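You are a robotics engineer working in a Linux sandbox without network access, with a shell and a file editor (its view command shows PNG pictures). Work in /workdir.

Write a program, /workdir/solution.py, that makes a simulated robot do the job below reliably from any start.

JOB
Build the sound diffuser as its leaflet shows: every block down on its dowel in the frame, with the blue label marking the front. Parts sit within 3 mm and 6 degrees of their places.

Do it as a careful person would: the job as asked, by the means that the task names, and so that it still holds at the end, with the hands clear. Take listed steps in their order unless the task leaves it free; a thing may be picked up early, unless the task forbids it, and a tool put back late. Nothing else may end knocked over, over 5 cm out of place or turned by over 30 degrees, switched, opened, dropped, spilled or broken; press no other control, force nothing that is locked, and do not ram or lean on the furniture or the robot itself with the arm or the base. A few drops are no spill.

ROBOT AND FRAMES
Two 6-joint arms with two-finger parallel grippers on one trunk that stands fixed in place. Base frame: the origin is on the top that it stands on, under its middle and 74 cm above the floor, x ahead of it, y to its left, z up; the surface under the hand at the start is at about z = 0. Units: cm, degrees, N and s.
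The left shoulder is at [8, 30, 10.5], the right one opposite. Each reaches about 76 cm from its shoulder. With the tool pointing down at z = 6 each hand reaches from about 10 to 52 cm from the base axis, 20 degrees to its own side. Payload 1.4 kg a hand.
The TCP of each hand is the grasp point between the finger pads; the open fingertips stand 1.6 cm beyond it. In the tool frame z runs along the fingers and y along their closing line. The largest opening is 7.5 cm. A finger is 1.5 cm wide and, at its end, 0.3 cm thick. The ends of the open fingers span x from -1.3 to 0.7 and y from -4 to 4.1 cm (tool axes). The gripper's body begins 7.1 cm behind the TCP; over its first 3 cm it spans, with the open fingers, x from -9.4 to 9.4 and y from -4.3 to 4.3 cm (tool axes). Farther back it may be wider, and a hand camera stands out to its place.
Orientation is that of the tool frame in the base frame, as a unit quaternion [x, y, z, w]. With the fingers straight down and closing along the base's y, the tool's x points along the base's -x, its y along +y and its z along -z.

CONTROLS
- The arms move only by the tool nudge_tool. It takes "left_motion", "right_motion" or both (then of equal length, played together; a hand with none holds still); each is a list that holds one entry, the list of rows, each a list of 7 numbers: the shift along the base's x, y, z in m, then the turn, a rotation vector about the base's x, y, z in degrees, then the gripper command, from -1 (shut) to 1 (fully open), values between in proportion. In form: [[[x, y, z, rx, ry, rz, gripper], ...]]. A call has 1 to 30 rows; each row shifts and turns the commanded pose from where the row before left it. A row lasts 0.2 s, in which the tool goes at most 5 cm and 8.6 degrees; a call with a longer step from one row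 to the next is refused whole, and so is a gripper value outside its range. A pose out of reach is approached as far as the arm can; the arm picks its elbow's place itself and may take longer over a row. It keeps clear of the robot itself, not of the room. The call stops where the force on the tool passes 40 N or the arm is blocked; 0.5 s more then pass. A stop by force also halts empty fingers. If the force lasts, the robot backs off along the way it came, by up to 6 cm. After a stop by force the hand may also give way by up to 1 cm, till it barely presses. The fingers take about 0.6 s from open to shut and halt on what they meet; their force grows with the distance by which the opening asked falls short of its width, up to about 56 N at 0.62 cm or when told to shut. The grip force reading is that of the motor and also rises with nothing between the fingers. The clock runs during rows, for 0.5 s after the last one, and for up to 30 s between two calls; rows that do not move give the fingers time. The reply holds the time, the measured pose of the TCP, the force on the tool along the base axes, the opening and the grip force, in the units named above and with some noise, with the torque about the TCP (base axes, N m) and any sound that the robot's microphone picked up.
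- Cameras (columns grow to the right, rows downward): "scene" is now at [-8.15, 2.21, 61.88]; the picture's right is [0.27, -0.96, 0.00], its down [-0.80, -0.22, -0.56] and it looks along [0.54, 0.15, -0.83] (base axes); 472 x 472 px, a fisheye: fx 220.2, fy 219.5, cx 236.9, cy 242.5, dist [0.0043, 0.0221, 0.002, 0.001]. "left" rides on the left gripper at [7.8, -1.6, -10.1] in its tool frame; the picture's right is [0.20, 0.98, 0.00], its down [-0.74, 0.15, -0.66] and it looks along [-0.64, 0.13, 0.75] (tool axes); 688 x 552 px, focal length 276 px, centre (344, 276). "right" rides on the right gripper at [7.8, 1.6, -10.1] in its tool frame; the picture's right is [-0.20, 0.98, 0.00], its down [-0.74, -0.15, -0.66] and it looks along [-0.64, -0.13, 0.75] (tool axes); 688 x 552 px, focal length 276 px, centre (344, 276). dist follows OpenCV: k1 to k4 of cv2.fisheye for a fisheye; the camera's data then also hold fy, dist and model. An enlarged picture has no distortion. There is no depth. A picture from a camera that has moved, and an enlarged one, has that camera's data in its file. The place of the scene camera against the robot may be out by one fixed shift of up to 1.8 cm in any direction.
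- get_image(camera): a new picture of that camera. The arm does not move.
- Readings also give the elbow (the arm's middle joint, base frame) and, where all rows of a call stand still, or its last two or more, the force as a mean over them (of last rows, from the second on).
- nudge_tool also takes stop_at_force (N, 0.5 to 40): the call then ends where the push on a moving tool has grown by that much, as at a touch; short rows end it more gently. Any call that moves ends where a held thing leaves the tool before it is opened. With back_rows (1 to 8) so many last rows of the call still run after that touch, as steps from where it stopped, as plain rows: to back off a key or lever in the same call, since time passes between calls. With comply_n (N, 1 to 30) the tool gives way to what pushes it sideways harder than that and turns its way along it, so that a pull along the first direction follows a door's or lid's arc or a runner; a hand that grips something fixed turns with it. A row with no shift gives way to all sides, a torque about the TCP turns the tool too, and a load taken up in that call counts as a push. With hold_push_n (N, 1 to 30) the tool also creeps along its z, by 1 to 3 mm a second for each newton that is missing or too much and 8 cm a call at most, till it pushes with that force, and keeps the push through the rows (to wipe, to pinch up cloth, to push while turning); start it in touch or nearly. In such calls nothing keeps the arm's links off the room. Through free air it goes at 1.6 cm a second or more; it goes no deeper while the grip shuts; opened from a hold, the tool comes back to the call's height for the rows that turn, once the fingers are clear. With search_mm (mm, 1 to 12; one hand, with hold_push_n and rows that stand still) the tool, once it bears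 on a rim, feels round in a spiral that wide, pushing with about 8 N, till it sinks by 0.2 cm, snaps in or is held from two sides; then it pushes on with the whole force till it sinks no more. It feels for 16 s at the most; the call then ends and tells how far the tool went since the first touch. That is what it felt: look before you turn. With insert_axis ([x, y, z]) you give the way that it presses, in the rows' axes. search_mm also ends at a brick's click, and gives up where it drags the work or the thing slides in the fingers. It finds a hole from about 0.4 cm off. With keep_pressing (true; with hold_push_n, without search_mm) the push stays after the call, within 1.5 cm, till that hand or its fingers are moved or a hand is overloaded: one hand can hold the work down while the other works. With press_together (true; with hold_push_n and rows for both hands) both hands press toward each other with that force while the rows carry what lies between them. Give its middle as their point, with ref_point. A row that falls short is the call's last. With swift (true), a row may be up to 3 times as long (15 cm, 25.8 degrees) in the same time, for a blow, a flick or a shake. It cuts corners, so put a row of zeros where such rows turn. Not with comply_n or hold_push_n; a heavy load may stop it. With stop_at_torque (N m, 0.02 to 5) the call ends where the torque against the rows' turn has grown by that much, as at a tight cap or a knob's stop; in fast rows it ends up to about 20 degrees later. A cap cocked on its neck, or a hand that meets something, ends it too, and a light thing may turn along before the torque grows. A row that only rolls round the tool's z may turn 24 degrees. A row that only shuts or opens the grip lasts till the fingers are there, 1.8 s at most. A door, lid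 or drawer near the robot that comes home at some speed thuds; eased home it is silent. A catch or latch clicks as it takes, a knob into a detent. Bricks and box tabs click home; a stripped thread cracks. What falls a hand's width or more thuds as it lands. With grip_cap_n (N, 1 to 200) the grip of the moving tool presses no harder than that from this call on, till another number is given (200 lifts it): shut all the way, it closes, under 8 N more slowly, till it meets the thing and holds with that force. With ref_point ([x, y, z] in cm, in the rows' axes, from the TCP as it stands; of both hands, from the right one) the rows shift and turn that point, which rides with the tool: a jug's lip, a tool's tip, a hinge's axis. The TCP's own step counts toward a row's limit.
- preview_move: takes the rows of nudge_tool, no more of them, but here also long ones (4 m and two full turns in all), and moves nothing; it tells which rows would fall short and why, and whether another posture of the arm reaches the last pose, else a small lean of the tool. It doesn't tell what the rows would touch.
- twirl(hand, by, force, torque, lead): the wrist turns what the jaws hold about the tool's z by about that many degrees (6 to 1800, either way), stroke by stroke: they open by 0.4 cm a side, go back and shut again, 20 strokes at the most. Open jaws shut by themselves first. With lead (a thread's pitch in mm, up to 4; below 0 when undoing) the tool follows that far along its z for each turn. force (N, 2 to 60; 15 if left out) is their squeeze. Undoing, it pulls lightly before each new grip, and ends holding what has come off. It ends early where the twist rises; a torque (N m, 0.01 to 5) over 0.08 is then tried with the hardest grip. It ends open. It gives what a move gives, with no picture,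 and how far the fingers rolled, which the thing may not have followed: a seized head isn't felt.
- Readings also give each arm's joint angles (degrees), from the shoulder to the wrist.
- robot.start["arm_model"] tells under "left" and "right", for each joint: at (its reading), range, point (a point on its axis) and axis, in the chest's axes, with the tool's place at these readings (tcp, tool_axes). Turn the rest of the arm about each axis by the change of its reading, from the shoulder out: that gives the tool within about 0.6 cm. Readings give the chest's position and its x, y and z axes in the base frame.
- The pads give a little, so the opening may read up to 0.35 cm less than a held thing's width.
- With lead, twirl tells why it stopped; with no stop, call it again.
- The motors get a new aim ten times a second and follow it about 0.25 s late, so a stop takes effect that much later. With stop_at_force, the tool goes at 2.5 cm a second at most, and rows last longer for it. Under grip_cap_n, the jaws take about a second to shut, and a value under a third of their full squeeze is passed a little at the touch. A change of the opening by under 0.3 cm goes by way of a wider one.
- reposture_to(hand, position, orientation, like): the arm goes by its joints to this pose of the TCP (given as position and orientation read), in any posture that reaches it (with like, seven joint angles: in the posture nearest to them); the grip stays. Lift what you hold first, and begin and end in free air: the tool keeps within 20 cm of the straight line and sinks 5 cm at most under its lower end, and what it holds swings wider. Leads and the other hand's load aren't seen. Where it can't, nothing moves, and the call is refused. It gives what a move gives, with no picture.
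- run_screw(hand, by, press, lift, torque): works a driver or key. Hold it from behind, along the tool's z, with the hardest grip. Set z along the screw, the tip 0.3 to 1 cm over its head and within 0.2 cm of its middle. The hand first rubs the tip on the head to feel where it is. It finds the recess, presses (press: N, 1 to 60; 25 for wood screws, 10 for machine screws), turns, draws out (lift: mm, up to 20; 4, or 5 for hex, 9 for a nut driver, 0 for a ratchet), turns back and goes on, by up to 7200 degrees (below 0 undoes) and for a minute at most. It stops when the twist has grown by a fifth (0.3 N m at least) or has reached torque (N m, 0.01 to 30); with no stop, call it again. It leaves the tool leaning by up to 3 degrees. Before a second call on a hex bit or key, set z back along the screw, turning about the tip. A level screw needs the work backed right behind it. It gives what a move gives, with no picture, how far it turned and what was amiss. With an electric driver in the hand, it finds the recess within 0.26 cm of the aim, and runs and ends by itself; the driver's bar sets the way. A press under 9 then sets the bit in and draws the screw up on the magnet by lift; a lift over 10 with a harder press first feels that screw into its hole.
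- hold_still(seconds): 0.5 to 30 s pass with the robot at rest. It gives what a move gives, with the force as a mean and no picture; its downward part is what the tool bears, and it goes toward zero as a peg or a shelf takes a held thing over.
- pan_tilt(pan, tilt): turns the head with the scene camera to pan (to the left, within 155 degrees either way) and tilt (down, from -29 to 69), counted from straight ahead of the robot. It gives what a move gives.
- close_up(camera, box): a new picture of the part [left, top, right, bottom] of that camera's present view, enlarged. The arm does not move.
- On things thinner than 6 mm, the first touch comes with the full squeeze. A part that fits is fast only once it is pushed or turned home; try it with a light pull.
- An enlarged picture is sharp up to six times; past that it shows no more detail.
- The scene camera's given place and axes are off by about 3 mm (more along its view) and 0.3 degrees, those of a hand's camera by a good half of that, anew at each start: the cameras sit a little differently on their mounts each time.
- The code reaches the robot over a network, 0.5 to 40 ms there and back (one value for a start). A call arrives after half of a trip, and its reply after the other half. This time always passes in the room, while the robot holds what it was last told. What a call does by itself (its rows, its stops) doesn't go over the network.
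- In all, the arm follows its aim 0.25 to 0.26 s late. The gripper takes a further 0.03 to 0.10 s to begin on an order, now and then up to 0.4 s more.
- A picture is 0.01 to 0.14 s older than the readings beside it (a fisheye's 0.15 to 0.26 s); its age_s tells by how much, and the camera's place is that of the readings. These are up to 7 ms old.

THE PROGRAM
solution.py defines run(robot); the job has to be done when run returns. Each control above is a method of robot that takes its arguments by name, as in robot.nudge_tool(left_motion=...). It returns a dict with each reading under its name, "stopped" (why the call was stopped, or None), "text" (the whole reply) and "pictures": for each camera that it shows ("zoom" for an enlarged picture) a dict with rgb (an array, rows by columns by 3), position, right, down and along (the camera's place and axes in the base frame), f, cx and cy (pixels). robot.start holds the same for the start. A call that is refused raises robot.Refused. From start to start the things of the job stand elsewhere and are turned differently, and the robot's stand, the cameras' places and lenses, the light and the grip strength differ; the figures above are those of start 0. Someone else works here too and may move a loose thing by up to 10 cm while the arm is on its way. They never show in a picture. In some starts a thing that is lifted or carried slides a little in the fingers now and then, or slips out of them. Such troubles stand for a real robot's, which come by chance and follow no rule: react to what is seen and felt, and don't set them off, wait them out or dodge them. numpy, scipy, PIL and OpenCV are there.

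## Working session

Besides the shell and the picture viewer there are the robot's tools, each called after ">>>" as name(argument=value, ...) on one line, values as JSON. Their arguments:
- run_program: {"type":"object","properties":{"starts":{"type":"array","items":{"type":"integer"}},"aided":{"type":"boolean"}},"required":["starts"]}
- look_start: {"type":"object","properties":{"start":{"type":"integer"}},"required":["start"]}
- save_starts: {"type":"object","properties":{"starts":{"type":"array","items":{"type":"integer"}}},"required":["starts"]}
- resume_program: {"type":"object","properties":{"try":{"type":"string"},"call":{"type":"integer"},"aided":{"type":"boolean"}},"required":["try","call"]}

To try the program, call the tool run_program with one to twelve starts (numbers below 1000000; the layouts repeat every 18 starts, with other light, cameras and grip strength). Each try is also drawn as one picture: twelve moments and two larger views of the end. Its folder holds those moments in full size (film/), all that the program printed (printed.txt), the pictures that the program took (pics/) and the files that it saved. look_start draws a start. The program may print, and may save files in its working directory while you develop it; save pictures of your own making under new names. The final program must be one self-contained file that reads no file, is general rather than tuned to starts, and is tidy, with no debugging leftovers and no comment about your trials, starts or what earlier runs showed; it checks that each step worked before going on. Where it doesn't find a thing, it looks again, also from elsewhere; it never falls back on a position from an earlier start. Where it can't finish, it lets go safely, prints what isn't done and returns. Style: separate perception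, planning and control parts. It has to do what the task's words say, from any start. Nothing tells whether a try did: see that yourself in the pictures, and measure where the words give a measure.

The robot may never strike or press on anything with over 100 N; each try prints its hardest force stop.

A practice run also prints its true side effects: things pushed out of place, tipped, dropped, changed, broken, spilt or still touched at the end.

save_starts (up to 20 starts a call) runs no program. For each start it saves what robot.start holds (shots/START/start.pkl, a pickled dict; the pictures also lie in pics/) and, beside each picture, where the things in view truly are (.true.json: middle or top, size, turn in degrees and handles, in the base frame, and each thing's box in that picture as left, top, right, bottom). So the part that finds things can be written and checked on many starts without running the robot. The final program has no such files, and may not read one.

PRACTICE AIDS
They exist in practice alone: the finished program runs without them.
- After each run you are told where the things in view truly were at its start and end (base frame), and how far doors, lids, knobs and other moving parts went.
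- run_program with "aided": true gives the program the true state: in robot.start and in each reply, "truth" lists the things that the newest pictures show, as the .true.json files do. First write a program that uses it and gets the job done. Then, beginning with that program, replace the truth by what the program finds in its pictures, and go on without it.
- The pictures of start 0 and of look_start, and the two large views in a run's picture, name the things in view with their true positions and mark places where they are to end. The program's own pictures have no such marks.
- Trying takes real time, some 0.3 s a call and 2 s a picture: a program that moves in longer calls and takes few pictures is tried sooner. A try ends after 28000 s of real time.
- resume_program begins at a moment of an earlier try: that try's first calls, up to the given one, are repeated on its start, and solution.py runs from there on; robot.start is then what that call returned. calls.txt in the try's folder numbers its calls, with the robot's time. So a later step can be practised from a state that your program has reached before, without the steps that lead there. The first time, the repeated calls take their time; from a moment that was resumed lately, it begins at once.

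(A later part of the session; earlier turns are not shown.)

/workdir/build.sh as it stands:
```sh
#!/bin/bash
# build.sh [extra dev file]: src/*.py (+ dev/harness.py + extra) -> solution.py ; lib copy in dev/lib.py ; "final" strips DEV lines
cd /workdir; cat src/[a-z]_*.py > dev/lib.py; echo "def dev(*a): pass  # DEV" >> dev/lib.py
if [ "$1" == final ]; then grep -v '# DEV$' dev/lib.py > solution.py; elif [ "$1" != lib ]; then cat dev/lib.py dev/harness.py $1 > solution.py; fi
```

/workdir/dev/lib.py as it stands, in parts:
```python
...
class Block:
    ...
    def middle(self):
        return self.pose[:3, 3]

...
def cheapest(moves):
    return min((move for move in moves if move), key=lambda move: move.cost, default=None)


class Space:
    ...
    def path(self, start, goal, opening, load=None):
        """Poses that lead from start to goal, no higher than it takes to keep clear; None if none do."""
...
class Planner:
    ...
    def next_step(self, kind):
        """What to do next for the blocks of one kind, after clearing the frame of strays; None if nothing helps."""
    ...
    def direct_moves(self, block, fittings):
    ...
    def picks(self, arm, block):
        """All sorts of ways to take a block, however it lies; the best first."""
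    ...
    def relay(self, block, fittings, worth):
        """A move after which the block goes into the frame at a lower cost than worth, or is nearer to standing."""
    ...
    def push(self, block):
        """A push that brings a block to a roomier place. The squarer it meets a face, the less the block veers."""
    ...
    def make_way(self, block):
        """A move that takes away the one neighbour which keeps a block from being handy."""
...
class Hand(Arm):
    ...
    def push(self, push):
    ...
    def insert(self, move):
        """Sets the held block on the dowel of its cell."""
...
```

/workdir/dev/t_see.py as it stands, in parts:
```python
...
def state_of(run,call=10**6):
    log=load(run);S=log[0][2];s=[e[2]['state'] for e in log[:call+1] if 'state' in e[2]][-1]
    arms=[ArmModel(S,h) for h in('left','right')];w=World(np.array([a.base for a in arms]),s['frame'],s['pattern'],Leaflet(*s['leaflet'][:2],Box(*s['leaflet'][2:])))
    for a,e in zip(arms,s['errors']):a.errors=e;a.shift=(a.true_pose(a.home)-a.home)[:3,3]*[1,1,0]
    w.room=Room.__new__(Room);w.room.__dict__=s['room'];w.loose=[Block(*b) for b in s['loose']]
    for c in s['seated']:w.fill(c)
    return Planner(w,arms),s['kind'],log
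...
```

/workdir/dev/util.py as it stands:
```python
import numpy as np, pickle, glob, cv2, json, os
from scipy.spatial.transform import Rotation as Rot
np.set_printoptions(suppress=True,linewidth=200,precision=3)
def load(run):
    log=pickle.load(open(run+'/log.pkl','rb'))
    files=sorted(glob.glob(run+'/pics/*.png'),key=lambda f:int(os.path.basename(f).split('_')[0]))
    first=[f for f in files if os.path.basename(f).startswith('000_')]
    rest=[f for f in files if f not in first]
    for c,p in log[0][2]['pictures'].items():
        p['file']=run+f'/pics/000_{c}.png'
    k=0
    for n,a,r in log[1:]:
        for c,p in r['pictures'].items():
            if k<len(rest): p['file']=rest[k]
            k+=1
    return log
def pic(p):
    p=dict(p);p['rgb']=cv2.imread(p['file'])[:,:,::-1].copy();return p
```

```bash
cd /workdir && ls && cat src/e_plan.py
```

```text
build.sh
dev
pics
runs
shots
solution.py
src
start0
tile.py
v


# ======================================================================================
# Planning
# ======================================================================================

PAD = np.array([0.05, 0.0, 0.8])    # middle of the part of the pads that holds a block
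DEPTHS = (1.5, 1.0, 0.65)           # how far below the block's top that point may grip
TILTS = range(-15, 50, 5)
OPENINGS = (6.0, 5.0)               # of the fingers on their way to a block
RELEASE_OPENING = 4.7
APPROACH = 4.5                      # height of the hand above its grasp when it takes aim
RISE = 2.6                          # the part of that way which is straight down
HOVER = 1.6                         # height of a carried block above its neighbours when it takes aim
SIDESTEP, SLACK = 0.16, 0.04        # how far it shuns an edge, with and without room on the other side
PUSH_LENGTHS = (2.5, 5.0)
ELBOW_ROOM = 20.0                   # a block that is moved out of another's way goes at least this far from it
MIN_MARGIN = 3.0                    # to the ends of the joints' ranges
EASY = 9.0                          # the highest cost of a move into the frame for which no detour is sought
MAST = Box(flat_pose(-1, 0, 32), np.array([4.5, 4.5, 32.0]))
SIDES = np.array([[0.0, 1, 0], [-1, 0, 0], [0, -1, 0], [1, 0, 0]])


def grasp_pose(box, closing, tilt, depth, start=np.zeros(3)):
    """The tool's pose, in the box's axes, that grips it across one of its axes, above the start point."""
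    up = box.pose[2, :3]
    up = unit(up - closing * (up @ closing))
    rotation = np.c_[np.cross(closing, up), closing, up] @ turn([0, -tilt, 0]) @ TOOL_DOWN
    point = start + up * (np.min((box.half - start * np.sign(up)) / (np.abs(up) + 1e-6)) - depth)
    return pose(rotation, point - rotation @ PAD)


def upright_grasp(kind, closing, tilt, depth):
    return grasp_pose(block_box(kind, np.eye(4)), closing, tilt, depth)


def as_gripped(where):
    """A block's pose in the tool's axes after the shutting fingers have squared and centred it."""
    across = where[:3, np.abs(where[1, :3]).argmax()]
    return moved(where, [0, -where[1, 3], 0], np.degrees(np.cross(across * np.sign(across[1]), [0, 1, 0])))


def edges_around(world, cell):
    """The heights of the edges that a block passes on its way down into a cell, the highest first.

    With each comes the offset from the cell's middle at which the block best keeps clear of the edges there.
    """
    towards = {DOWEL_TOP: []}
    for other, box in world.seated.items():
        step = np.subtract(other, cell)
        if np.abs(step).max() == 1:
            towards.setdefault(round(box.pose[2, 3] + box.half[2], 2), []).append(step / np.abs(step).sum() ** 2)
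    edges, low, high = [], np.full(2, -SIDESTEP), np.full(2, SIDESTEP)
    for height in sorted(towards, reverse=True):
        steps = np.array(towards[height] + [[0, 0]])
        edges.append((height, np.clip(-2 * SIDESTEP * (steps.max(axis=0) + steps.min(axis=0)), low, high)))
        low, high = np.where(steps.min(axis=0) == -1, -SLACK, low), np.where(steps.max(axis=0) == 1, SLACK, high)
    return edges


def hover_rise(world, cell):
    """How far above its seat a block is held while the hand takes aim."""
    return edges_around(world, cell)[0][0] + HOVER - FLOOR


@dataclass
class Move:
    """One block taken up and put down by one hand; into a cell, or else onto the table."""
    arm: ArmModel
    block: Block
    grasp: np.ndarray               # the tool in the block's axes
    opening: float
    cost: float
    target: np.ndarray = None       # the block's pose at the end
    cell: tuple = None


@dataclass
class Push:
    """A block that can't be gripped where it is, slid along by the shut fingers."""
    arm: ArmModel
    block: Block
    start: np.ndarray               # poses of the tool
    end: np.ndarray
    target: np.ndarray              # the block's pose at the end
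    cost: float


def cheapest(moves):
    return min((move for move in moves if move), key=lambda move: move.cost, default=None)


class Space:
    """Tells how well an arm, with what it holds, keeps clear of a set of things."""

    def __init__(self, world, arm, boxes):
        self.arm, self.room = arm, world.room
        self.boxes = boxes + [world.leaflet.box, MAST]
        self.centres = np.array([box.pose[:3, 3] for box in self.boxes])
        self.rotations = np.array([box.pose[:3, :3] for box in self.boxes])
        self.halves = np.array([box.half for box in self.boxes])

    def to_boxes(self, points, chosen=slice(None)):
        beyond = np.abs((points - self.centres[chosen, None]) @ self.rotations[chosen]) - self.halves[chosen, None]
        return np.sqrt((np.maximum(beyond, 0) ** 2).sum(axis=2)) + np.minimum(beyond.max(axis=2), 0)

    def gap(self, spheres):
        """The least distance of the spheres from the things, the walls and the clutter; 4 at the most."""
        points, radii = spheres[:, :3], spheres[:, 3]
        middle = points.mean(axis=0)
        near = self.to_boxes(middle[None])[:, 0] < np.max(np.linalg.norm(points - middle, axis=1) + radii) + 4
        distances = np.vstack([self.to_boxes(points, near), *self.room.distances(points)])
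        return min(4.0, float(np.min(distances - radii)))

    def box_gap(self, box):
        points = box.surface()
        return self.gap(np.c_[points, np.zeros(len(points))])

    def in_sight(self, eye, points, grow=0.0):
        """Which of the points no thing hides from an eye."""
        start, halves = (eye - self.centres[:, None]) @ self.rotations, self.halves[:, None] + grow
        rays = (points - eye) @ self.rotations + 1e-12
        a, b = (-halves - start) / rays, (halves - start) / rays
        enter, leave = np.minimum(a, b).max(axis=2), np.maximum(a, b).min(axis=2)
        return ~((enter < leave) & (enter < 1) & (leave > 0)).any(axis=0)

    def clarity(self, tool, points):
        """How well (0 to 1) the hand's camera sees what is at each of the points: best from near and from above."""
        eye, (x, y, z) = self.arm.eye(tool), apply(inverse(tool @ self.arm.mount), points).T
        seen = (np.abs(x) < z) & (y > -0.85 * z) & (y < -0.25 * z) & (z < 40)
        seen[seen] = self.in_sight(eye, points[seen], grow=0.8)
        distances = np.linalg.norm(points - eye, axis=1)
        return seen * np.minimum(22 / distances, 1) * np.clip(1.5 * (eye[2] - points[:, 2]) / distances, 0.2, 1)

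    def can_aim(self, tool, block):
        """Whether the hand's camera, on its way down to a pose, sees most of a block's upper part."""
        points = block.box.surface()
        return self.in_sight(self.arm.eye(raised(tool, RISE)), points[points[:, 2] > block.middle[2]]).mean() > 0.55

    def clearance(self, tool, opening, load=None):
        joints = self.arm.joints(tool)
        if joints is None:
            return -9.0
        hand = self.arm.spheres(tool, opening)
        _, _, end, motor, _ = self.arm.skeleton(joints)
        spheres = np.vstack([hand, [[*motor, 5.0], [*end, 5.5]]])
        gaps = [self.gap(spheres), 3 * np.min(spheres[:, 2] - spheres[:, 3]), 3 * self.arm.own_gap(joints, hand)]
        if load is not None:
            box = Box(tool @ load.pose, load.half)
            gaps += [self.box_gap(box) - 0.3, box.corners()[:, 2].min(), box.gap([self.arm.pedestal()])]
        return float(min(gaps))

    def strain(self, tool, opening, rise=RISE):
        """The cost of working at a pose and straight above it; None if that can't be done."""
        margin = self.arm.margin(raised(tool, rise))
        if margin >= MIN_MARGIN:
            margin = min(margin, self.arm.margin(raised(tool, -0.5)))
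        if margin < MIN_MARGIN:
            return None
        gap = self.clearance(tool, opening)
        if gap >= 0:
            gap = min(gap, self.clearance(raised(tool, rise), opening))
        if gap < 0:
            return None
        hidden = 1 - self.in_sight(self.arm.eye(tool), apply(tool, PAD) + [0, 0, 1] + CORNER_SIGNS * [1.4, 1.4, 0.7])
        return 8 / margin + 0.6 / (gap + 0.15) + 2.5 * hidden.mean()

    def lifted(self, tool, height):
        """A pose above this one, leaning outward and shifted as little as the arm's reach allows."""
        offset = (tool[:3, 3] - self.arm.base) * [1, 1, 0]
        out = unit(offset)
        shift = out * np.interp(length(offset), [12, 20, 40], [0.15, 0, -0.05])
        for lean in range(0, 65, 3):
            above = moved(raised(tool, max(0, height - tool[2, 3])), lean * shift, lean * np.cross(out, [0, 0, 1]))
            if self.arm.margin(above) >= MIN_MARGIN:
                return above
        return tool

    def path(self, start, goal, opening, load=None):
        """Poses that lead from start to goal, no higher than it takes to keep clear; None if none do."""
        ends = np.array([start[:3, 3], goal[:3, 3]])
        at_ends = np.array([self.clearance(tool, opening, load) for tool in (start, goal)])
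        best, best_slack = None, -0.8
        for height in (14, 17, 20, 23, 27, 32, 11, 0) if load is None else (0, 8, 11, 14, 17, 20, 23, 27, 32):
            stops = [self.arm.joints(t) for t in (start, self.lifted(start, height), self.lifted(goal, height), goal)]
            if min(self.arm.kinematics.margin(stop) for stop in stops[2:]) < -2 or stops[0] is None:
                continue
            poses = [self.arm.tool(joints) for a, b in zip(stops, stops[1:])
                     for joints in np.linspace(a, b, int(np.abs(b - a).max() / 2) + 2)[1:]]
            slack = np.inf
            for tool in poses:
                wanted = min(1.5, *(at_ends - 0.2 + 0.1 * np.linalg.norm((ends - tool[:3, 3])[:, :2], axis=1)))
                slack = min(slack, self.clearance(tool, opening, load) - wanted)
                if slack < best_slack:
                    break
            if slack >= 0:
                return poses
            if slack > best_slack:
                best, best_slack = poses, slack
        return best


class Planner:
    """Chooses which hand takes which block to where, and how it grips."""

    def __init__(self, world, arms, setbacks=()):
        self.world, self.arms = world, arms
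        self.setbacks = list(setbacks)      # (arm, tool pose) where a step went wrong

    def space(self, arm, without=None):
        other = next(other for other in self.arms if other is not arm)
        return Space(self.world, arm, self.world.boxes(without) + other.boxes(other.parked) + other.kept_clear())

    def without(self, block):
        """A planner for the table as it is once this block has been taken up."""
        world = replace(self.world)
        world.remove(block)
        return Planner(world, self.arms, self.setbacks)

    def cost(self, space, tool, opening, rise=RISE):
        strain = space.strain(tool, opening, rise)
        if strain is None:
            return None
        return strain + sum(3.0 for arm, other in self.setbacks if arm is space.arm and alike(tool, other, 2, 20))

    def next_step(self, kind):
        """What to do next for the blocks of one kind, after clearing the frame of strays; None if nothing helps."""
        strays = [block for block in self.world.loose if self.world.on_frame(block)]
        blocks = strays or [block for block in self.world.loose if block.kind == kind]
        fittings = {arm: self.fittings(arm, kind) for arm in self.arms if not strays}
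        move = cheapest(move for block in blocks if block.upright for move in self.direct_moves(block, fittings))
        if move and move.cost < EASY:
            return move
        worth = move.cost - 2 if move else np.inf
        step = next(filter(None, (self.relay(block, fittings, worth) for block in blocks)), None)
        if move or (step and step.cost < 7) or not blocks:
            return step or move
        awkward = [block for block in blocks if not self.handy_pick(block)]
        step = next(filter(None, map(self.make_way, awkward)), step)
        if not step or step.cost > 15:
            step = cheapest([step] + [self.push(block) for block in awkward])
        return (step or self.move_aside(self.world.loose, blocks, ELBOW_ROOM)
                or self.move_aside(self.world.seated_blocks(), blocks, 2 * PITCH))

    def handy_pick(self, block):
        """The best way to take a standing block, if it is an easy one."""
        return cheapest(move for arm in self.arms if block.upright for move in self.picks(arm, block) if move.cost < 6)

    def has_way(self, move):
        """Whether the block, once it is lifted, can be carried to its place on the table."""
        start, goal = (raised(where @ move.grasp, RISE) for where in (move.block.pose, move.target))
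        return bool(self.space(move.arm, move.block).path(start, goal, WIDTH,
                                                          block_box(move.block.kind, inverse(move.grasp))))

    # ---- from the table into the frame ----

    def pick(self, space, block, grasp, depth):
        """The start of a move, with the better opening of the fingers; None if this grasp can't be made."""
        for opening in OPENINGS:
            cost = self.cost(space, block.pose @ grasp, opening)
            if cost is not None and space.can_aim(block.pose @ grasp, block):
                return Move(space.arm, block, grasp, opening, cost + 0.5 * (OPENINGS[0] - opening) + DEPTHS[0] - depth)
        return None

    def fitting_cost(self, space, tool, cell):
        return self.cost(space, tool, RELEASE_OPENING, hover_rise(self.world, cell))

    def fittings(self, arm, kind):
        """For each tilt and depth of the grip, the best way (cost, cell, tool pose) to put a block into the frame."""
        space, best = self.space(arm), {}
        for cell, tilt, side in itertools.product(self.world.open_cells(kind), TILTS, SIDES):
            for depth in DEPTHS[::-1]:
                tool = self.world.frame @ seat(cell, kind) @ upright_grasp(kind, side, tilt, depth)
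                cost = self.fitting_cost(space, tool, cell)
                if cost is None:
                    break
                cost += ((tilt - 10) / 20) ** 2
                if cost < best.get((tilt, depth), [np.inf])[0]:
                    best[tilt, depth] = (cost, cell, tool)
        return best

    def direct_moves(self, block, fittings):
        for arm, ways in fittings.items():
            space, least = self.space(arm, block), np.inf
            for (tilt, depth), (cost, cell, tool) in sorted(ways.items(), key=lambda way: way[1][0]):
                for side in SIDES if cost + 1 < least else ():
                    move = self.pick(space, block, upright_grasp(block.kind, side, tilt, depth), depth)
                    if move:
                        least = min(least, move.cost + cost)
                        yield replace(move, cost=move.cost + cost, target=tool @ inverse(move.grasp), cell=cell)

    # ---- onto a better place on the table ----

    def picks(self, arm, block):
        """All sorts of ways to take a block, however it lies; the best first."""
        space, moves = self.space(arm, block), []
        for side in (side for side in SIDES if abs(block.pose[2, :3] @ side) < 0.75):
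            if abs(block.pose[2, 2]) < 0.9:
                axis, offsets, extra = np.eye(3)[2], [max(0.5, HEIGHTS[block.kind] / 2 - 1.4)], 0.0
            else:
                axis, offsets, extra = np.cross(side, [0, 0, 1]), [1.1, 1.5], 1.2
            for tilt, depth, offset in itertools.product(range(-44, 61, 8), DEPTHS[::2],
                                                         np.r_[0, offsets, np.negative(offsets)]):
                move = self.pick(space, block, grasp_pose(block.box, side, tilt, depth, offset * axis), depth)
                moves += [replace(move, cost=move.cost + extra * offset ** 2)] if move else []
        return sorted(moves, key=lambda move: move.cost)

    def free_spots(self, arm, near):
        """Places on the table in easy reach with room around them, the roomiest and nearest first."""
        points = np.c_[GRID[::4, ::4].reshape(-1, 2), np.ones(GRID[::4, ::4, 0].size)]
        points = points[(points[:, 0] > 8) & (np.abs(np.linalg.norm(points - arm.base, axis=1) - 31) < 14)]
        room = np.vstack([self.space(arm).to_boxes(points), *self.world.room.distances(points)]).min(axis=0)
        spots = []
        for index in np.argsort(0.1 * np.linalg.norm(points - near, axis=1) - np.minimum(room, 8)):
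            if room[index] > 4.2 and len(spots) < 10 and all(length(points[index, :2] - s) > 5.5 for s in spots):
                spots.append(points[index, :2])
        return spots

    def set_downs(self, picks, upright, spots):
        """Moves that stand a block up, or else lay it on its side: the best for each spot and direction."""
        if not picks:
            return []
        arm, box, rests = picks[0].arm, picks[0].block.box, []
        for pick in picks:
            closing = pick.grasp[:3, 1]
            for angle in (0, 8, -8, 15, -15) if upright else (90, -90, 75, -75, 105, -105):
                rotation = turn(angle * closing)
                rest = pose(rotation, [0, 0, np.abs(rotation[2]) @ box.half])
                hand = arm.spheres(rest @ pick.grasp, OPENINGS[0])
                if np.min(hand[:, 2] - hand[:, 3]) > 0.1:
                    tilt = 180 - lean_of(rest @ pick.grasp)
                    rests.append((pick.cost + abs(wrap(angle, 90)) / 5 + (tilt / 45) ** 2, pick, rest))
        space, moves = self.space(arm), {}
        for cost, pick, rest in sorted(rests, key=lambda r: r[0])[:14]:
            axis = rest[:3, 0 if upright else 2]
            for (number, spot), yaw in itertools.product(enumerate(spots), range(0, 360, 30)):
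                if (number, yaw) not in moves:
                    target = flat_pose(*spot, 0, yaw - np.degrees(np.arctan2(axis[1], axis[0]))) @ rest
                    more = self.cost(space, target @ pick.grasp, OPENINGS[0])
                    if more is not None and space.box_gap(Box(target, box.half)) > 1.2:
                        moves[number, yaw] = replace(pick, cost=cost + more + 0.15 * number, target=target)
        return sorted(moves.values(), key=lambda move: move.cost)

    def table_moves(self, block, upright, near=None, spot_count=10):
        """Moves that take a block to another place on the table, the best first."""
        after, moves = self.without(block), []
        near = (block.middle + self.world.frame[:3, 3]) / 2 if near is None else near
        for arm, belief in itertools.product(self.arms, [block] if block.ends_known else [block, block.reversed()]):
            moves += after.set_downs(after.picks(arm, belief), upright, after.free_spots(arm, near)[:spot_count])
        return sorted(moves, key=lambda move: move.cost)

    def put_away(self, arm, block, tool, source):
        """The move that frees a hand of the block that it holds, best at the place where it was taken from."""
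        picks = [Move(arm, block, inverse(block.pose) @ tool, OPENINGS[0], 0.0)]
        for upright, spots in itertools.product((True, False), ([source[:2]], self.free_spots(arm, source))):
            moves = self.set_downs(picks, upright, spots)
            if moves and (moves[0].cost < 5 or len(spots) > 1):
                return moves[0]
        return None

    def onward_cost(self, block, fittings, limit):
        """The cost of a block's move into the frame, even if it stands a little off; exact only below the limit."""
        move = cheapest(self.direct_moves(block, fittings))
        if not move or move.cost >= limit:
            return np.inf
        out = unit((block.middle - move.arm.base) * [1, 1, 0])
        others = [cheapest(self.direct_moves(replace(block, pose=moved(block.pose, way * out)), fittings))
                  for way in (1.2, -1.2)]
        return max(other.cost if other else np.inf for other in [move] + others)

    def relay(self, block, fittings, worth):
        """A move after which the block goes into the frame at a lower cost than worth, or is nearer to standing."""
        if not block.upright or not fittings:
            return cheapest(self.table_moves(block, True)) or self.turn_over(block)
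        after, best = self.without(block), None
        for near in (None, self.world.bases.mean(axis=0) + [18, 0, 0]):
            moves = self.table_moves(block, True, near)
            for move in moves[::2]:
                extra = max(0, move.cost - moves[0].cost - 3)
                onward = extra + after.onward_cost(Block(block.kind, move.target).settled(), fittings, worth - extra)
                if onward < worth and self.has_way(move):
                    best, worth = move, onward
                    if worth < EASY - 1:
                        return best
        return best

    def turn_over(self, block):
        """A move that lays a block on its side so that it can then be stood up."""
        after, lying = self.without(block), self.table_moves(block, False)
        handy = [move for move in lying if move.target[:2, 2] @ unit(move.arm.base - move.target[:3, 3])[:2] > 0.3]
        onward = (move for move in handy[:12] if after.table_moves(Block(block.kind, move.target), True, spot_count=4))
        return next(onward, lying[0] if lying and not block.on_table else None)

    def roominess(self, box):
        """Grows with the room that a block has from the other things and the arms' feet, and with ease of reach."""
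        return (min(self.space(self.arms[0]).box_gap(box), self.space(self.arms[1]).box_gap(box), 2)
                + box.gap([arm.foot() for arm in self.arms])
                - min(abs(length(box.pose[:3, 3] - arm.base) - 30) for arm in self.arms))

    def pushes(self, arm, block, along, way):
        """The ways in which one arm can push a block by this much in this direction."""
        space, box = self.space(arm, block), block.box
        gaps = [space.box_gap(Box(moved(box.pose, part * way * along), box.half)) for part in (0, 0.5, 1)]
        if min(gaps[1:]) < min(gaps[0] - 0.2, 0.5):
            return
        height = 1.0 if block.on_table else block.middle[2]
        tip = np.r_[block.middle[:2], height] - (np.max((block.middle - box.corners()) @ along) + 1.1) * along
        for swivel, tilt, lean in itertools.product(range(-90, 91, 45), (-35, -20, 0, 20), (5, 25)):
            rotation = (turn(lean * np.cross(along, [0, 0, 1])) @ tool_pose(tip, arm.heading_to(tip), tilt)[:3, :3]
                        @ turn([0, 0, swivel]))
            start = pose(rotation, tip - rotation @ FINGER_TIP)
            hand = arm.spheres(start, 0.0)
            to_block = box.distance(hand[:, :3])
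            if to_block.min() < 0.5 or hand[to_block.argmin(), 2] > height + 2:
                continue
            tools = [moved(start, part * (way + to_block.min()) * along) for part in (0, 0.5, 1)]
            costs = [self.cost(space, tool, 0.0) for tool in tools]
            if None not in costs and space.can_aim(start, block):
                yield Push(arm, block, start, tools[-1], moved(block.pose, way * along), float(np.mean(costs)))

    def push(self, block):
        """A push that brings a block to a roomier place. The squarer it meets a face, the less the block veers."""
        after, options = self.without(block), []
        normal = unit(block.pose[:3, np.abs(block.pose[2, :3]).argmin()] * [1, 1, 0])
        for angle, way in itertools.product(np.arange(0, 360, 22.5), PUSH_LENGTHS):
            along, skew = turn([0, 0, angle]) @ normal, abs(wrap(angle, 90))
            gain = after.roominess(Box(moved(block.pose, way * along), block.box.half)) - after.roominess(block.box)
            for arm in self.arms if gain > 0.2 else ():
                options += [replace(push, cost=push.cost + 9 - gain * (1 - skew / 60))
                            for push in self.pushes(arm, block, along, way)]
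        return cheapest(options)

    def make_way(self, block):
        """A move that takes away the one neighbour which keeps a block from being handy."""
        neighbours = sorted(self.without(block).world.loose, key=lambda other: length(other.middle - block.middle))
        for other in neighbours[:5]:
            pick = self.without(other).handy_pick(block)
            for move in self.table_moves(other, True) if pick else ():
                space = Space(self.world, pick.arm, [Box(move.target, other.box.half + 3)])
                if space.strain(block.pose @ pick.grasp, pick.opening) and self.has_way(move):
                    return move
        return None

    def move_aside(self, others, blocks, reach):
        """A move that takes one of the others, the nearer the better, out of this reach of the blocks."""
        def distance(other):
            return min(length(block.middle - other.middle) for block in blocks)

        near = [other for other in others if other not in blocks and distance(other) < reach]
        for other in sorted(near, key=distance):
            for move in self.table_moves(other, True):
                if distance(Block(other.kind, move.target)) > reach and self.has_way(move):
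                    return move
        return None

    # ---- where to look from ----

    def frame_viewpoints(self, arm):
        """A few unlike poses from which the hand's camera sees the frame."""
        space, centre, poses = self.space(arm), self.world.frame[:3, 3], []
        heading, top = arm.heading_to(centre), max(box.corners()[:, 2].max() for box in self.world.assembly())
        places = [centre + turn([0, 0, heading]) @ [-back, 0, max(height, top + 5)]
                  for back in range(0, 32, 4) for height in (13, 16)]
        for swivel, tilts in ((0, (20, 30, 40)), (50, (10, 20, 30)), (-50, (10, 20, 30)), (0, (0, 5, 10))):
            options = (tool_pose(place, heading + swivel, tilt) for place in places for tilt in tilts)
            poses += itertools.islice((tool for tool in options if arm.margin(tool) > 6
                                       and space.clearance(tool, OPENINGS[0]) > 3), 1)
        return poses

    def viewpoints(self, points, weights, random):
        """Arms and poses from which to look at the points; each shows most of what those before it have left."""
        options = []
        for arm in self.arms:
            space = Space(self.world, arm, self.world.boxes() + [other.pedestal() for other in self.arms])
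            for heading, reach, height, tilt, lean, swivel in random.uniform([-95, 12, 13, -40, -25, -115],
                                                                             [95, 52, 28, 50, 25, 115], (2500, 6)):
                tool = tool_pose(arm.base + turn([0, 0, heading]) @ [reach, 0, height], heading, tilt)
                tool = tool @ pose(turn([lean, 0, 0]) @ turn([0, 0, swivel]))
                if arm.margin(tool) > 5:
                    options.append((space, tool, space.clarity(tool, points)))
        clarities = np.array([clarity for _, _, clarity in options])
        while np.max(clarities @ weights) > 0.5:
            best = np.argmax(clarities @ weights)
            space, tool, clarity = options[best]
            clarities[best] = 0
            if space.clearance(tool, OPENINGS[0]) > 2.5:
                weights = weights * (1 - 0.9 * clarity)
                yield space.arm, tool
```

```bash
cd /workdir && cat dev/t_see.py dev/t_plan.py dev/t_plan2.py; head -c 5000 runs/021_start161/dev.txt
```

```text
import sys,time;sys.path.insert(0,'dev')
from util import load,pic
from lib import *
np.set_printoptions(suppress=True,precision=2,linewidth=200)
def draw(v,w):
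    im=v.rgb[:,:,::-1].copy();im[v.usable==0]//=2;im[v.usable==0]+=np.uint8([80,0,0])
    for b in w.boxes()+[w.leaflet.box]:
        for e in v.project(b.corners()[BOX_EDGES]):cv2.line(im,tuple(e[0].round().astype(int)),tuple(e[1].round().astype(int)),(0,255,0))
    for m,col in((w.room.to_clutter==0,(255,0,255)),(w.room.to_edge==.5,(0,0,255))):
        for u in v.project(np.c_[GRID[m],np.zeros(m.sum())]):cv2.circle(im,tuple(u.astype(int)),1,col)
    return im
def world_of(run,verbose=False):
    log=load(run);S=log[0][2];t0=time.time()
    k=max(i for i,e in enumerate(log[:30]) if e[0]=='pan_tilt')
    p=stitch([pic(r['pictures']['zoom']) for n,_,r in itertools.takewhile(lambda e:e[0]=='close_up',log[k+2:])][:8]);v=View(p,camera_pose(p),colour_gain(p['rgb']))
    arms=[ArmModel(S,h) for h in('left','right')];AB=sum([a.boxes(a.parked) for a in arms],[])
    w=World(np.array([a.base for a in arms]));F=find_frame(v,w);w.frame=flat_pose(*F[:2,3],0,yaw_of(F));v.pose=w.frame@inverse(F)@v.pose
    for b in AB:v.paint(v.usable,b.corners(),0)
    w.leaflet=find_leaflet(v);w.room=Room(v,w.bases)
    find_standing_blocks(v,w)
    R=read_leaflet(v,w.leaflet,w.loose_boxes());w.pattern=pattern_from(R)
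    w.room.account_for(w.boxes()+[w.leaflet.box])
    if not verbose:return w,S
    print(run,'/'.join(''.join('corb?'[R.get((i,j),4)] for i in range(5)) for j in(3,2,1,0)),R.get('label below'),w.leaflet.box.half[0].round(1),len(w.loose),np.sort([b.q for b in w.loose])[:3],round(time.time()-t0))
    return cv2.resize(draw(v,w),(720,520),interpolation=cv2.INTER_AREA)
if __name__=='__main__':
    ims=[world_of(r,True) for r in sys.argv[1:]];ims+=[0*ims[0]]*(len(ims)%2)
    cv2.imwrite('v/a.png',np.vstack([np.hstack(ims[i:i+2]) for i in range(0,len(ims),2)]))
def state_of(run,call=10**6):
    log=load(run);S=log[0][2];s=[e[2]['state'] for e in log[:call+1] if 'state' in e[2]][-1]
    arms=[ArmModel(S,h) for h in('left','right')];w=World(np.array([a.base for a in arms]),s['frame'],s['pattern'],Leaflet(*s['leaflet'][:2],Box(*s['leaflet'][2:])))
    for a,e in zip(arms,s['errors']):a.errors=e;a.shift=(a.true_pose(a.home)-a.home)[:3,3]*[1,1,0]
    w.room=Room.__new__(Room);w.room.__dict__=s['room'];w.loose=[Block(*b) for b in s['loose']]
    for c in s['seated']:w.fill(c)
    return Planner(w,arms),s['kind'],log
def view_of(log,i):
    r=log[i][2];f=r['fits'][0];return View(pic(list(r['pictures'].values())[0]),f['cam'],f['gain'])
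def head_views(log):
    """(call, view, first fit) for each head view that was used for a fit"""
    tiles=[]
    for i,(n,k,r) in enumerate(log):
        if n=='close_up' and k['camera']=='scene':
            tiles.append(r['pictures']['zoom'])
            if r['fits']:
                f=r['fits'][0];t=tiles;tiles=[]
                yield i,(lambda t=t,f=f:View(stitch([pic(p) for p in t]),f['cam'],f['gain'])),f
        else:tiles=[]
from t_see import *
def simulate(w,S,arms=None):
    arms=arms or [ArmModel(S,h) for h in('left','right')]
    P=Planner(w,arms);t0=time.time();o=[str([len(P.frame_viewpoints(a)) for a in arms])]
    for kind in KINDS:
        while w.open_cells(kind) and len(o)<50:
            m=P.next_step(kind)
            if m is None: o.append(f'STUCK{[b.pose[:2,3] for b in w.loose if b.kind==kind]}');break
            a=m.arm
            if isinstance(m,Push):
                m.block.pose=m.target;o.append(f'PUSH{m.block.middle}{m.cost:.0f}');continue
            G=m.block.pose@m.grasp;T0=P.space(a).lifted(G,G[2,3]+APPROACH);T1=m.target@m.grasp;rise=hover_rise(w,m.cell) if m.cell else RISE
            p1=P.space(a).path(a.tool(a.parked),T0,m.opening);w.remove(m.block)
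            p2=P.space(a).path(raised(G,RISE),raised(T1,rise),3.8,block_box(m.block.kind,inverse(m.grasp)))
            p4=P.space(a).path(raised(T1,rise),a.tool(a.parked),3.8,block_box(m.block.kind,inverse(m.grasp)))
            if m.cell:w.fill(m.cell)
            else:w.loose.append(Block(m.block.kind,m.target))
            p3=P.space(a).path(raised(T1,RISE),a.tool(a.parked),4.7)
            o.append(f"{a.hand[0]}{'corb'[m.block.kind]}{''.join(map(str,m.cell)) if m.cell else '>>'}/{np.degrees(np.arcsin(-T1[2,0])):.0f}/{m.cost:.0f}"+''.join(f'!{i}' for i,p in enumerate((p1,p2,p3,p4)) if p is None))
    print(' '.join(o),f'{time.time()-t0:.0f}s')
if __name__=='__main__':
    for run in sys.argv[1:]:simulate(*world_of(run))
import sys;sys.path.insert(0,'dev')
from t_plan import *
from multiprocessing import Pool
cv2.setNumThreads(1)
def one(run):
    try:
        p,kind,log=state_of(run,70);w=p.world;S=log[0][2]
    except Exception:w,S=world_of(run)
    if not w.pattern:w.pattern={(i,3-j):'corb'.index(c) for j,row in enumerate('rcbob/obcrc/borcr/crobo'.split('/')) for i,c in enumerate(row)}
    import io,contextlib
    f=io.StringIO()
    with contextlib.redirect_stdout(f):simulate(w,S,p.arms)
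    return run+' '+' '.join(x for x in f.getvalue().split() if '>>' in x or '!' in x or '/' not in x or int(x.split('/')[-1])>6)
for o in Pool(2).imap(one,sys.argv[1:]):print(o)
12 blocks 20 [33.28  1.42] -169.95637412609295 [0.69 0.72 0.76]
14 cal left 0.92 [-0.33 -1.22 -0.44 -0.64 -3.12  0.98]
16 cal left 0.91 [ 0.02  0.02 -0.04 -0.56  0.01 -0.16]
18 cal left 0.84 [-0.21 -0.03 -0.05  0.36 -0.26  0.44]
20 cal left 0.89 [-0.07 -0.18 -0.05  0.12  0.05 -0.23]
24 cal right 0.93 [ 1.19 -0.87 -0.   -2.8  -0.21  4.03]
26 cal right 0.94 [ 0.19 -0.12  0.04 -0.17 -0.09 -0.13]
28 cal right 0.89 [-0.15  0.21 -0.05 -0.13  0.25  0.35]
30 cal right 0.87 [ 0.07  0.01 -0.03 -0.28  0.   -0.15]
34 frame 0.86 [-0.    0.    0.05]
36 STEP Move left cream [38.44 33.23  1.39] 0 (3, 1) cost 2.2 tilt 10 z 2.6
38 aim 0.93 [ 0.11  0.23 -0.29  1.13  0.18 -0.1 ]
38 hole 0 -0.3 None
42 at 0.81 [ 0.06 -0.11  0.04 -0.28  0.32 -0.28] [ 0.23 -0.08  0.06 -0.23 -0.24 -0.46]
44 closed 3.66
47   held 0.98 [-0.07  0.15  0.01  0.03 -0.07 -0.09] 
48   frame 0.9 683 [-0.15 -0.09  0.02  0.23 -0.05 -0.19]
48   FOOT [-0.29 -0.22  4.38  0.41 -0.44 -0.35] [0.22 0.66 0.75]
50   held 0.95 [-0.    0.01  0.    0.03  0.01 -0.12] 
50   frame 0.92 509 [-0.05 -0.08  0.01 -0.18 -0.01  0.  ]
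50   FOOT [-0.01 -0.05  3.52  0.3  -0.46 -0.29] [0.01 0.46 0.83]
52   held 0.98 [ 0.    0.01 -0.    0.04 -0.01 -0.1 ] 
52   frame 0.85 498 [ 0.02  0.03  0.01 -0.01  0.    0.03]
52   FOOT [ 0.14 -0.07  2.69  0.24 -0.49 -0.19] [0.34 0.03 1.27]
54   held 0.97 [-0.    0.    0.01  0.   -0.   -0.07] 
54   frame 0.86 496 [ 0.04  0.04 -0.01  0.   -0.    0.07]
54   FOOT [ 0.1  -0.01  2.82  0.26 -0.47 -0.18] [ 0.09 -0.22  1.06]
56   held 0.97 [-0.    0.    0.   -0.01 -0.01 -0.06] 
56   frame 0.89 499 [ 0.09  0.08  0.01  0.02 -0.    0.18]
56   FOOT [-0.01  0.14  2.89  0.32 -0.43 -0.18] [-0.63 -0.24  1.35]
58   held 0.98 [ 0.    0.    0.    0.01 -0.02 -0.07] 
58   frame 0.86 491 [ 0.02 -0.02  0.   -0.04 -0.01 -0.04]
58   FOOT [ 0.1  -0.03  2.59  0.1  -0.54 -0.1 ] [ 0.86 -1.13  0.48]
59     sink [ 0.8 -0.4  0.7] [ 0.06 -0.05 -0.23]
60     sink [-0.3 -0.2  1.9] [ 0.04 -0.08 -0.22]
61     sink [ 0.8 -0.7  1.2] [ 0.01 -0.07 -0.29]
62     sink [-0.7  0.3  1.3] [ 0.01 -0.06 -0.2 ]
63     sink [ 0.7 -0.3  1.4] [ 0.03  0.   -0.27]
64     sink [ 0.4 -0.7  6.2] [ 0.03 -0.06 -0.33]
66   held 0.95 [-0.01  0.01  0.01 -0.01 -0.09 -0.04] 
66   frame 0.89 443 [-0.06 -0.09 -0.01 -0.01  0.02 -0.18]
66   FOOT [-0.09 -0.03  1.16  0.3  -0.18  0.12] [-2.5  2.5 -0.1]
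70 frame 0.83 [ 0. -0. -0.]
71 STEP Move right cream [ 27.95 -27.73   1.39] 0 (1, 3) cost 2.5 tilt 0 z 2.6
73 aim 0.84 [ 0.15 -0.28 -0.18 -0.14  0.34  1.02]
73 hole 0 0.0 None
78 at 0.81 [-0.02 -0.03  0.08 -0.07 -0.01 -0.01] [-0.04 -0.05  0.07  0.05 -0.1   0.19]
79 closed 3.69
83   held 0.97 [ 0.04 -0.1   0.03  0.12 -0.36 -0.19] 
84   frame 0.94 712 [ 0.08 -0.08 -0.13 -0.34  0.02 -0.19]
84   FOOT [ 0.17 -0.    4.44 -0.69  0.4  -0.01] [-0.18  0.07  1.02]
86   held 0.98 [ 0.   -0.   -0.    0.07 -0.1  -0.05] 
86   frame 0.95 435 [-0.    0.02  0.02  0.05  0.1   0.06]
86   FOOT [-0.03  0.05  3.57 -0.69  0.52 -0.13] [-0.53 -0.45  1.27]
88   held 0.98 [ 0.01  0.   -0.01  0.04 -0.02 -0.01] 
88   frame 0.94 409 [-0.04  0.05 -0.02  0.    0.02  0.08]
88   FOOT [-0.03  0.06  2.72 -0.67  0.51 -0.13] [-0.44 -0.45  1.15]
89     sink [0.6 0.1 1. ] [ 0.19  0.07 -0.26]
90     sink [-0.4 -0.2  1.9] [ 0.17 -0.01 -0.23]
91     sink [0.3 0.9 0.2] [ 0.15 -0.02 -0.24]
92     sink [0.5 0.2 0.4] [ 0.18 -0.05 -0.15]
93     sink [-0.6  0.   1.3] [ 0.16 -0.05 -0.28]
94     sink [0.8 1.2 3.1] [ 0.16 -0.04 -0.26]
95     sink [1.4 3.8 9.9] [ 0.17 -0.04 -0.46]
97   held 1.0 [-0.02  0.    0.01 -0.01 -0.22  0.05] 
97   frame 0.92 330 [ 0.04 -0.03  0.02  0.09 -0.04 -0.12]
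97   FOOT [-0.04 -0.06  1.15 -0.75  0.44 -0.03] [-4.1 -3.4 -0.3]
102 frame 0.86 [ 0.   -0.01 -0.01]
103 STEP Move right cream [ 32.61 -20.45   1.39] 0 (4, 2) cost 2.8 tilt 20 z 2.6
105 aim 0.93 [ 0.18  0.1  -0.14  0.13  0.03 -0.07]
105 hole 0 -0.0 None
109 at 0.92 [ 0.07 -0.13  0.06  0.07 -0.   -0.23] [ 0.19 -0.02  0.11  0.17 -0.25  0.06]
113 closed 3.66
116   held 1.0 [ 0.01 -0.05 -0.03 -0.11  0.22  0.05] 
117   frame 0.92 717 [ 0.22 -0.12  0.05 -0.02 -0.1  -0.51]
117   FOOT [ 0.49 -0.01  5.54 -0.19 -0.81  0.97] [-0.04  0.    1.11]
119   held 1.0 [ 0.03  0.03 -0.04 -0.02  0.16  0.11] 
119   frame 0.92 688 [-0.1   0.03  0.02 -0.02  0.    0.08]
119   FOOT [0.1  0.03 4.99 0.06 0.01 0.22] [-0.06 -0.37  0.56]
121   held 0.87 [-0.   -0.01  0.    0.02  0.07  0.04] 
121   frame 0.89 671 [ 0.03 -0.06 -0.06 -0.03  0.05 -0.08]
121   FOOT [0.03 0.06 4.27 0.06 0.01 0.1 ] [-0.33  0.25  1.53]
122     sink [ 0.3 -0.8  1. ] [ 0.29 -0.02 -0.15]
123     sink [-0.3  0.1  1.7] [ 0.32  0.03 -0.12]
124     sink [-0.9 -0.8  0.8] [ 0.27  0.04 -0.21]
126   held 0.96 [ 0.01 -0.03 -0.01 -0.03  0.15  0.04] 
126   frame 0.85 610 [-0.06  0.12  0.05  0.01 -0.05  0.11]
126   FOOT [-0.    0.07  2.65  0.05 -0.03  0.08] [-0.27  0.19  1.13]
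127     sink [ 0.  -0.9  1.4] [ 0.34  0.08 -0.2 ]
128     sink [0.1 0.3 1.2] [ 0.3   0.   -0.25]
129     sink [-0.1 -0.5  1.9] [ 0.22 -0.01 -0.22]
130     sink [ 0.  -0.1  1.1] [ 0.22 -0.
```

```bash
cd /workdir && grep -E "STEP|SETBACK|setback" runs/021_start161/dev.txt | head -20; cat > /tmp/d161.py <<'EOF'
import sys;sys.path.insert(0,'dev')
from t_see import *
for call in (204,228,254):
    P,kind,log=state_of('runs/021_start161',call)
    w=P.world
    blocks=[b for b in w.loose if b.kind==kind]
    print('call',call,'kind',kind,[b.middle for b in blocks])
    fittings={arm:P.fittings(arm,kind) for arm in P.arms}
    for b in blocks:
        m=cheapest(P.direct_moves(b,fittings));print(' direct',m and m.cost)
        print(' picks',[[round(m.cost,1) for m in P.picks(a,b)[:4]] for a in P.arms])
        r=P.relay(b,fittings,np.inf);print(' relay',r and (r.cost,r.target[:3,3]))
        r=P.make_way(b);print(' make_way',r and (r.block.middle,r.cost,r.target[:3,3]))
        r=P.push(b);print(' push',r and (r.cost,r.target[:3,3]))
    s=P.next_step(kind);print(' step',type(s).__name__,s.block.middle,s.target[:3,3],s.cost)
    print([ (b.kind,b.middle[:2].round(1).tolist()) for b in w.loose if b.middle[1]<0])
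EOF
./build.sh lib; python3 /tmp/d161.py
```

```text
36 STEP Move left cream [38.44 33.23  1.39] 0 (3, 1) cost 2.2 tilt 10 z 2.6
71 STEP Move right cream [ 27.95 -27.73   1.39] 0 (1, 3) cost 2.5 tilt 0 z 2.6
103 STEP Move right cream [ 32.61 -20.45   1.39] 0 (4, 2) cost 2.8 tilt 20 z 2.6
140 STEP Move left cream [41.1  25.77  1.4 ] 0 (2, 2) cost 3.2 tilt 15 z 2.9
181 STEP Move right black [ 21.56 -25.37   4.39] 0 None cost 1.5 tilt 12 z 8.1
204 STEP Move right black [ 15.44 -11.05   4.38] 0 None cost 1.7 tilt 12 z 8.1
228 STEP Move right black [ 33.49 -31.63   4.36] 0 None cost 1.7 tilt 12 z 8.1
254 STEP Move right black [ 13.58 -14.08   4.38] 0 None cost 1.7 tilt 12 z 8.1
278 STEP Move right black [ 33.55 -31.54   4.35] 0 None cost 1.7 tilt 12 z 8.0
302 STEP Move right black [ 13.63 -14.11   4.38] 0 None cost 1.7 tilt 12 z 8.1
325 STEP Move right black [ 33.55 -31.79   4.36] 0 None cost 1.7 tilt 12 z 8.1
348 STEP Move right black [ 13.55 -14.07   4.38] 0 None cost 1.7 tilt 12 z 8.1
373 STEP Move right black [ 33.5  -31.75   4.36] 0 None cost 1.7 tilt 12 z 8.1
397 STEP Move right black [ 13.62 -14.04   4.38] 0 None cost 1.7 tilt 12 z 8.1
421 STEP Move right black [ 33.48 -31.81   4.36] 0 None cost 1.7 tilt 12 z 8.1
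446 STEP Move right black [ 13.56 -14.09   4.38] 0 None cost 1.7 tilt 12 z 8.1
469 STEP Move right black [ 33.45 -31.79   4.36] 0 None cost 1.7 tilt 12 z 8.1
493 STEP Move right black [ 13.47 -14.06   4.38] 0 None cost 1.7 tilt 12 z 8.1
516 STEP Move right black [ 33.33 -31.5    4.35] 0 None cost 1.7 tilt 12 z 8.0
539 STEP Move right black [ 13.71 -13.99   4.38] 0 None cost 1.7 tilt 12 z 8.1
call 204 kind 0 [array([ 14.32, -27.35,   1.39])]
 direct None
 picks [[], [np.float64(3.4), np.float64(4.5)]]
 relay None
 make_way (array([ 15.44, -11.05,   4.38]), np.float64(0.9657276228996242), array([ 14. , -12. ,   4.4]))
 push (np.float64(6.818477024568594), array([ 14.4 , -22.35,   1.39]))
 step Move [ 15.44 -11.05   4.38] [ 34.  -32.    4.4] 1.6996561849203058
[(3, [15.4, -11.1]), (1, [43.7, -25.6]), (3, [38.7, -13.3]), (1, [25.1, -14.0]), (0, [14.3, -27.4]), (2, [50.9, -28.9]), (1, [48.5, -14.6]), (3, [14.0, -0.3])]
call 228 kind 0 [array([ 14.32, -27.35,   1.39])]
 direct None
 picks [[], []]
 relay None
 make_way (array([ 33.49, -31.63,   4.36]), np.float64(1.726169504946073), array([ 14. , -14. ,   4.4]))
 push (np.float64(6.843863777809634), array([ 14.4 , -22.35,   1.39]))
 step Move [ 33.49 -31.63   4.36] [ 14.  -14.    4.4] 1.726169504946073
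[(1, [43.7, -25.6]), (3, [38.7, -13.3]), (1, [25.1, -14.0]), (0, [14.3, -27.4]), (2, [50.9, -28.9]), (1, [48.5, -14.6]), (3, [14.0, -0.3]), (3, [33.5, -31.6])]
call 254 kind 0 [array([ 14.32, -27.35,   1.39])]
 direct None
 picks [[], [np.float64(3.4), np.float64(4.5)]]
 relay None
 make_way (array([ 13.58, -14.08,   4.38]), np.float64(0.9994059998583223), array([ 14. , -12. ,   4.4]))
 push (np.float64(6.818477024568594), array([ 14.4 , -22.35,   1.39]))
 step Move [ 13.58 -14.08   4.38] [ 34.  -32.    4.4] 1.7333450010805376
[(1, [43.7, -25.6]), (3, [38.7, -13.3]), (1, [25.1, -14.0]), (0, [14.3, -27.4]), (2, [50.9, -28.9]), (1, [48.5, -14.6]), (3, [14.0, -0.3]), (3, [13.6, -14.1])]
```

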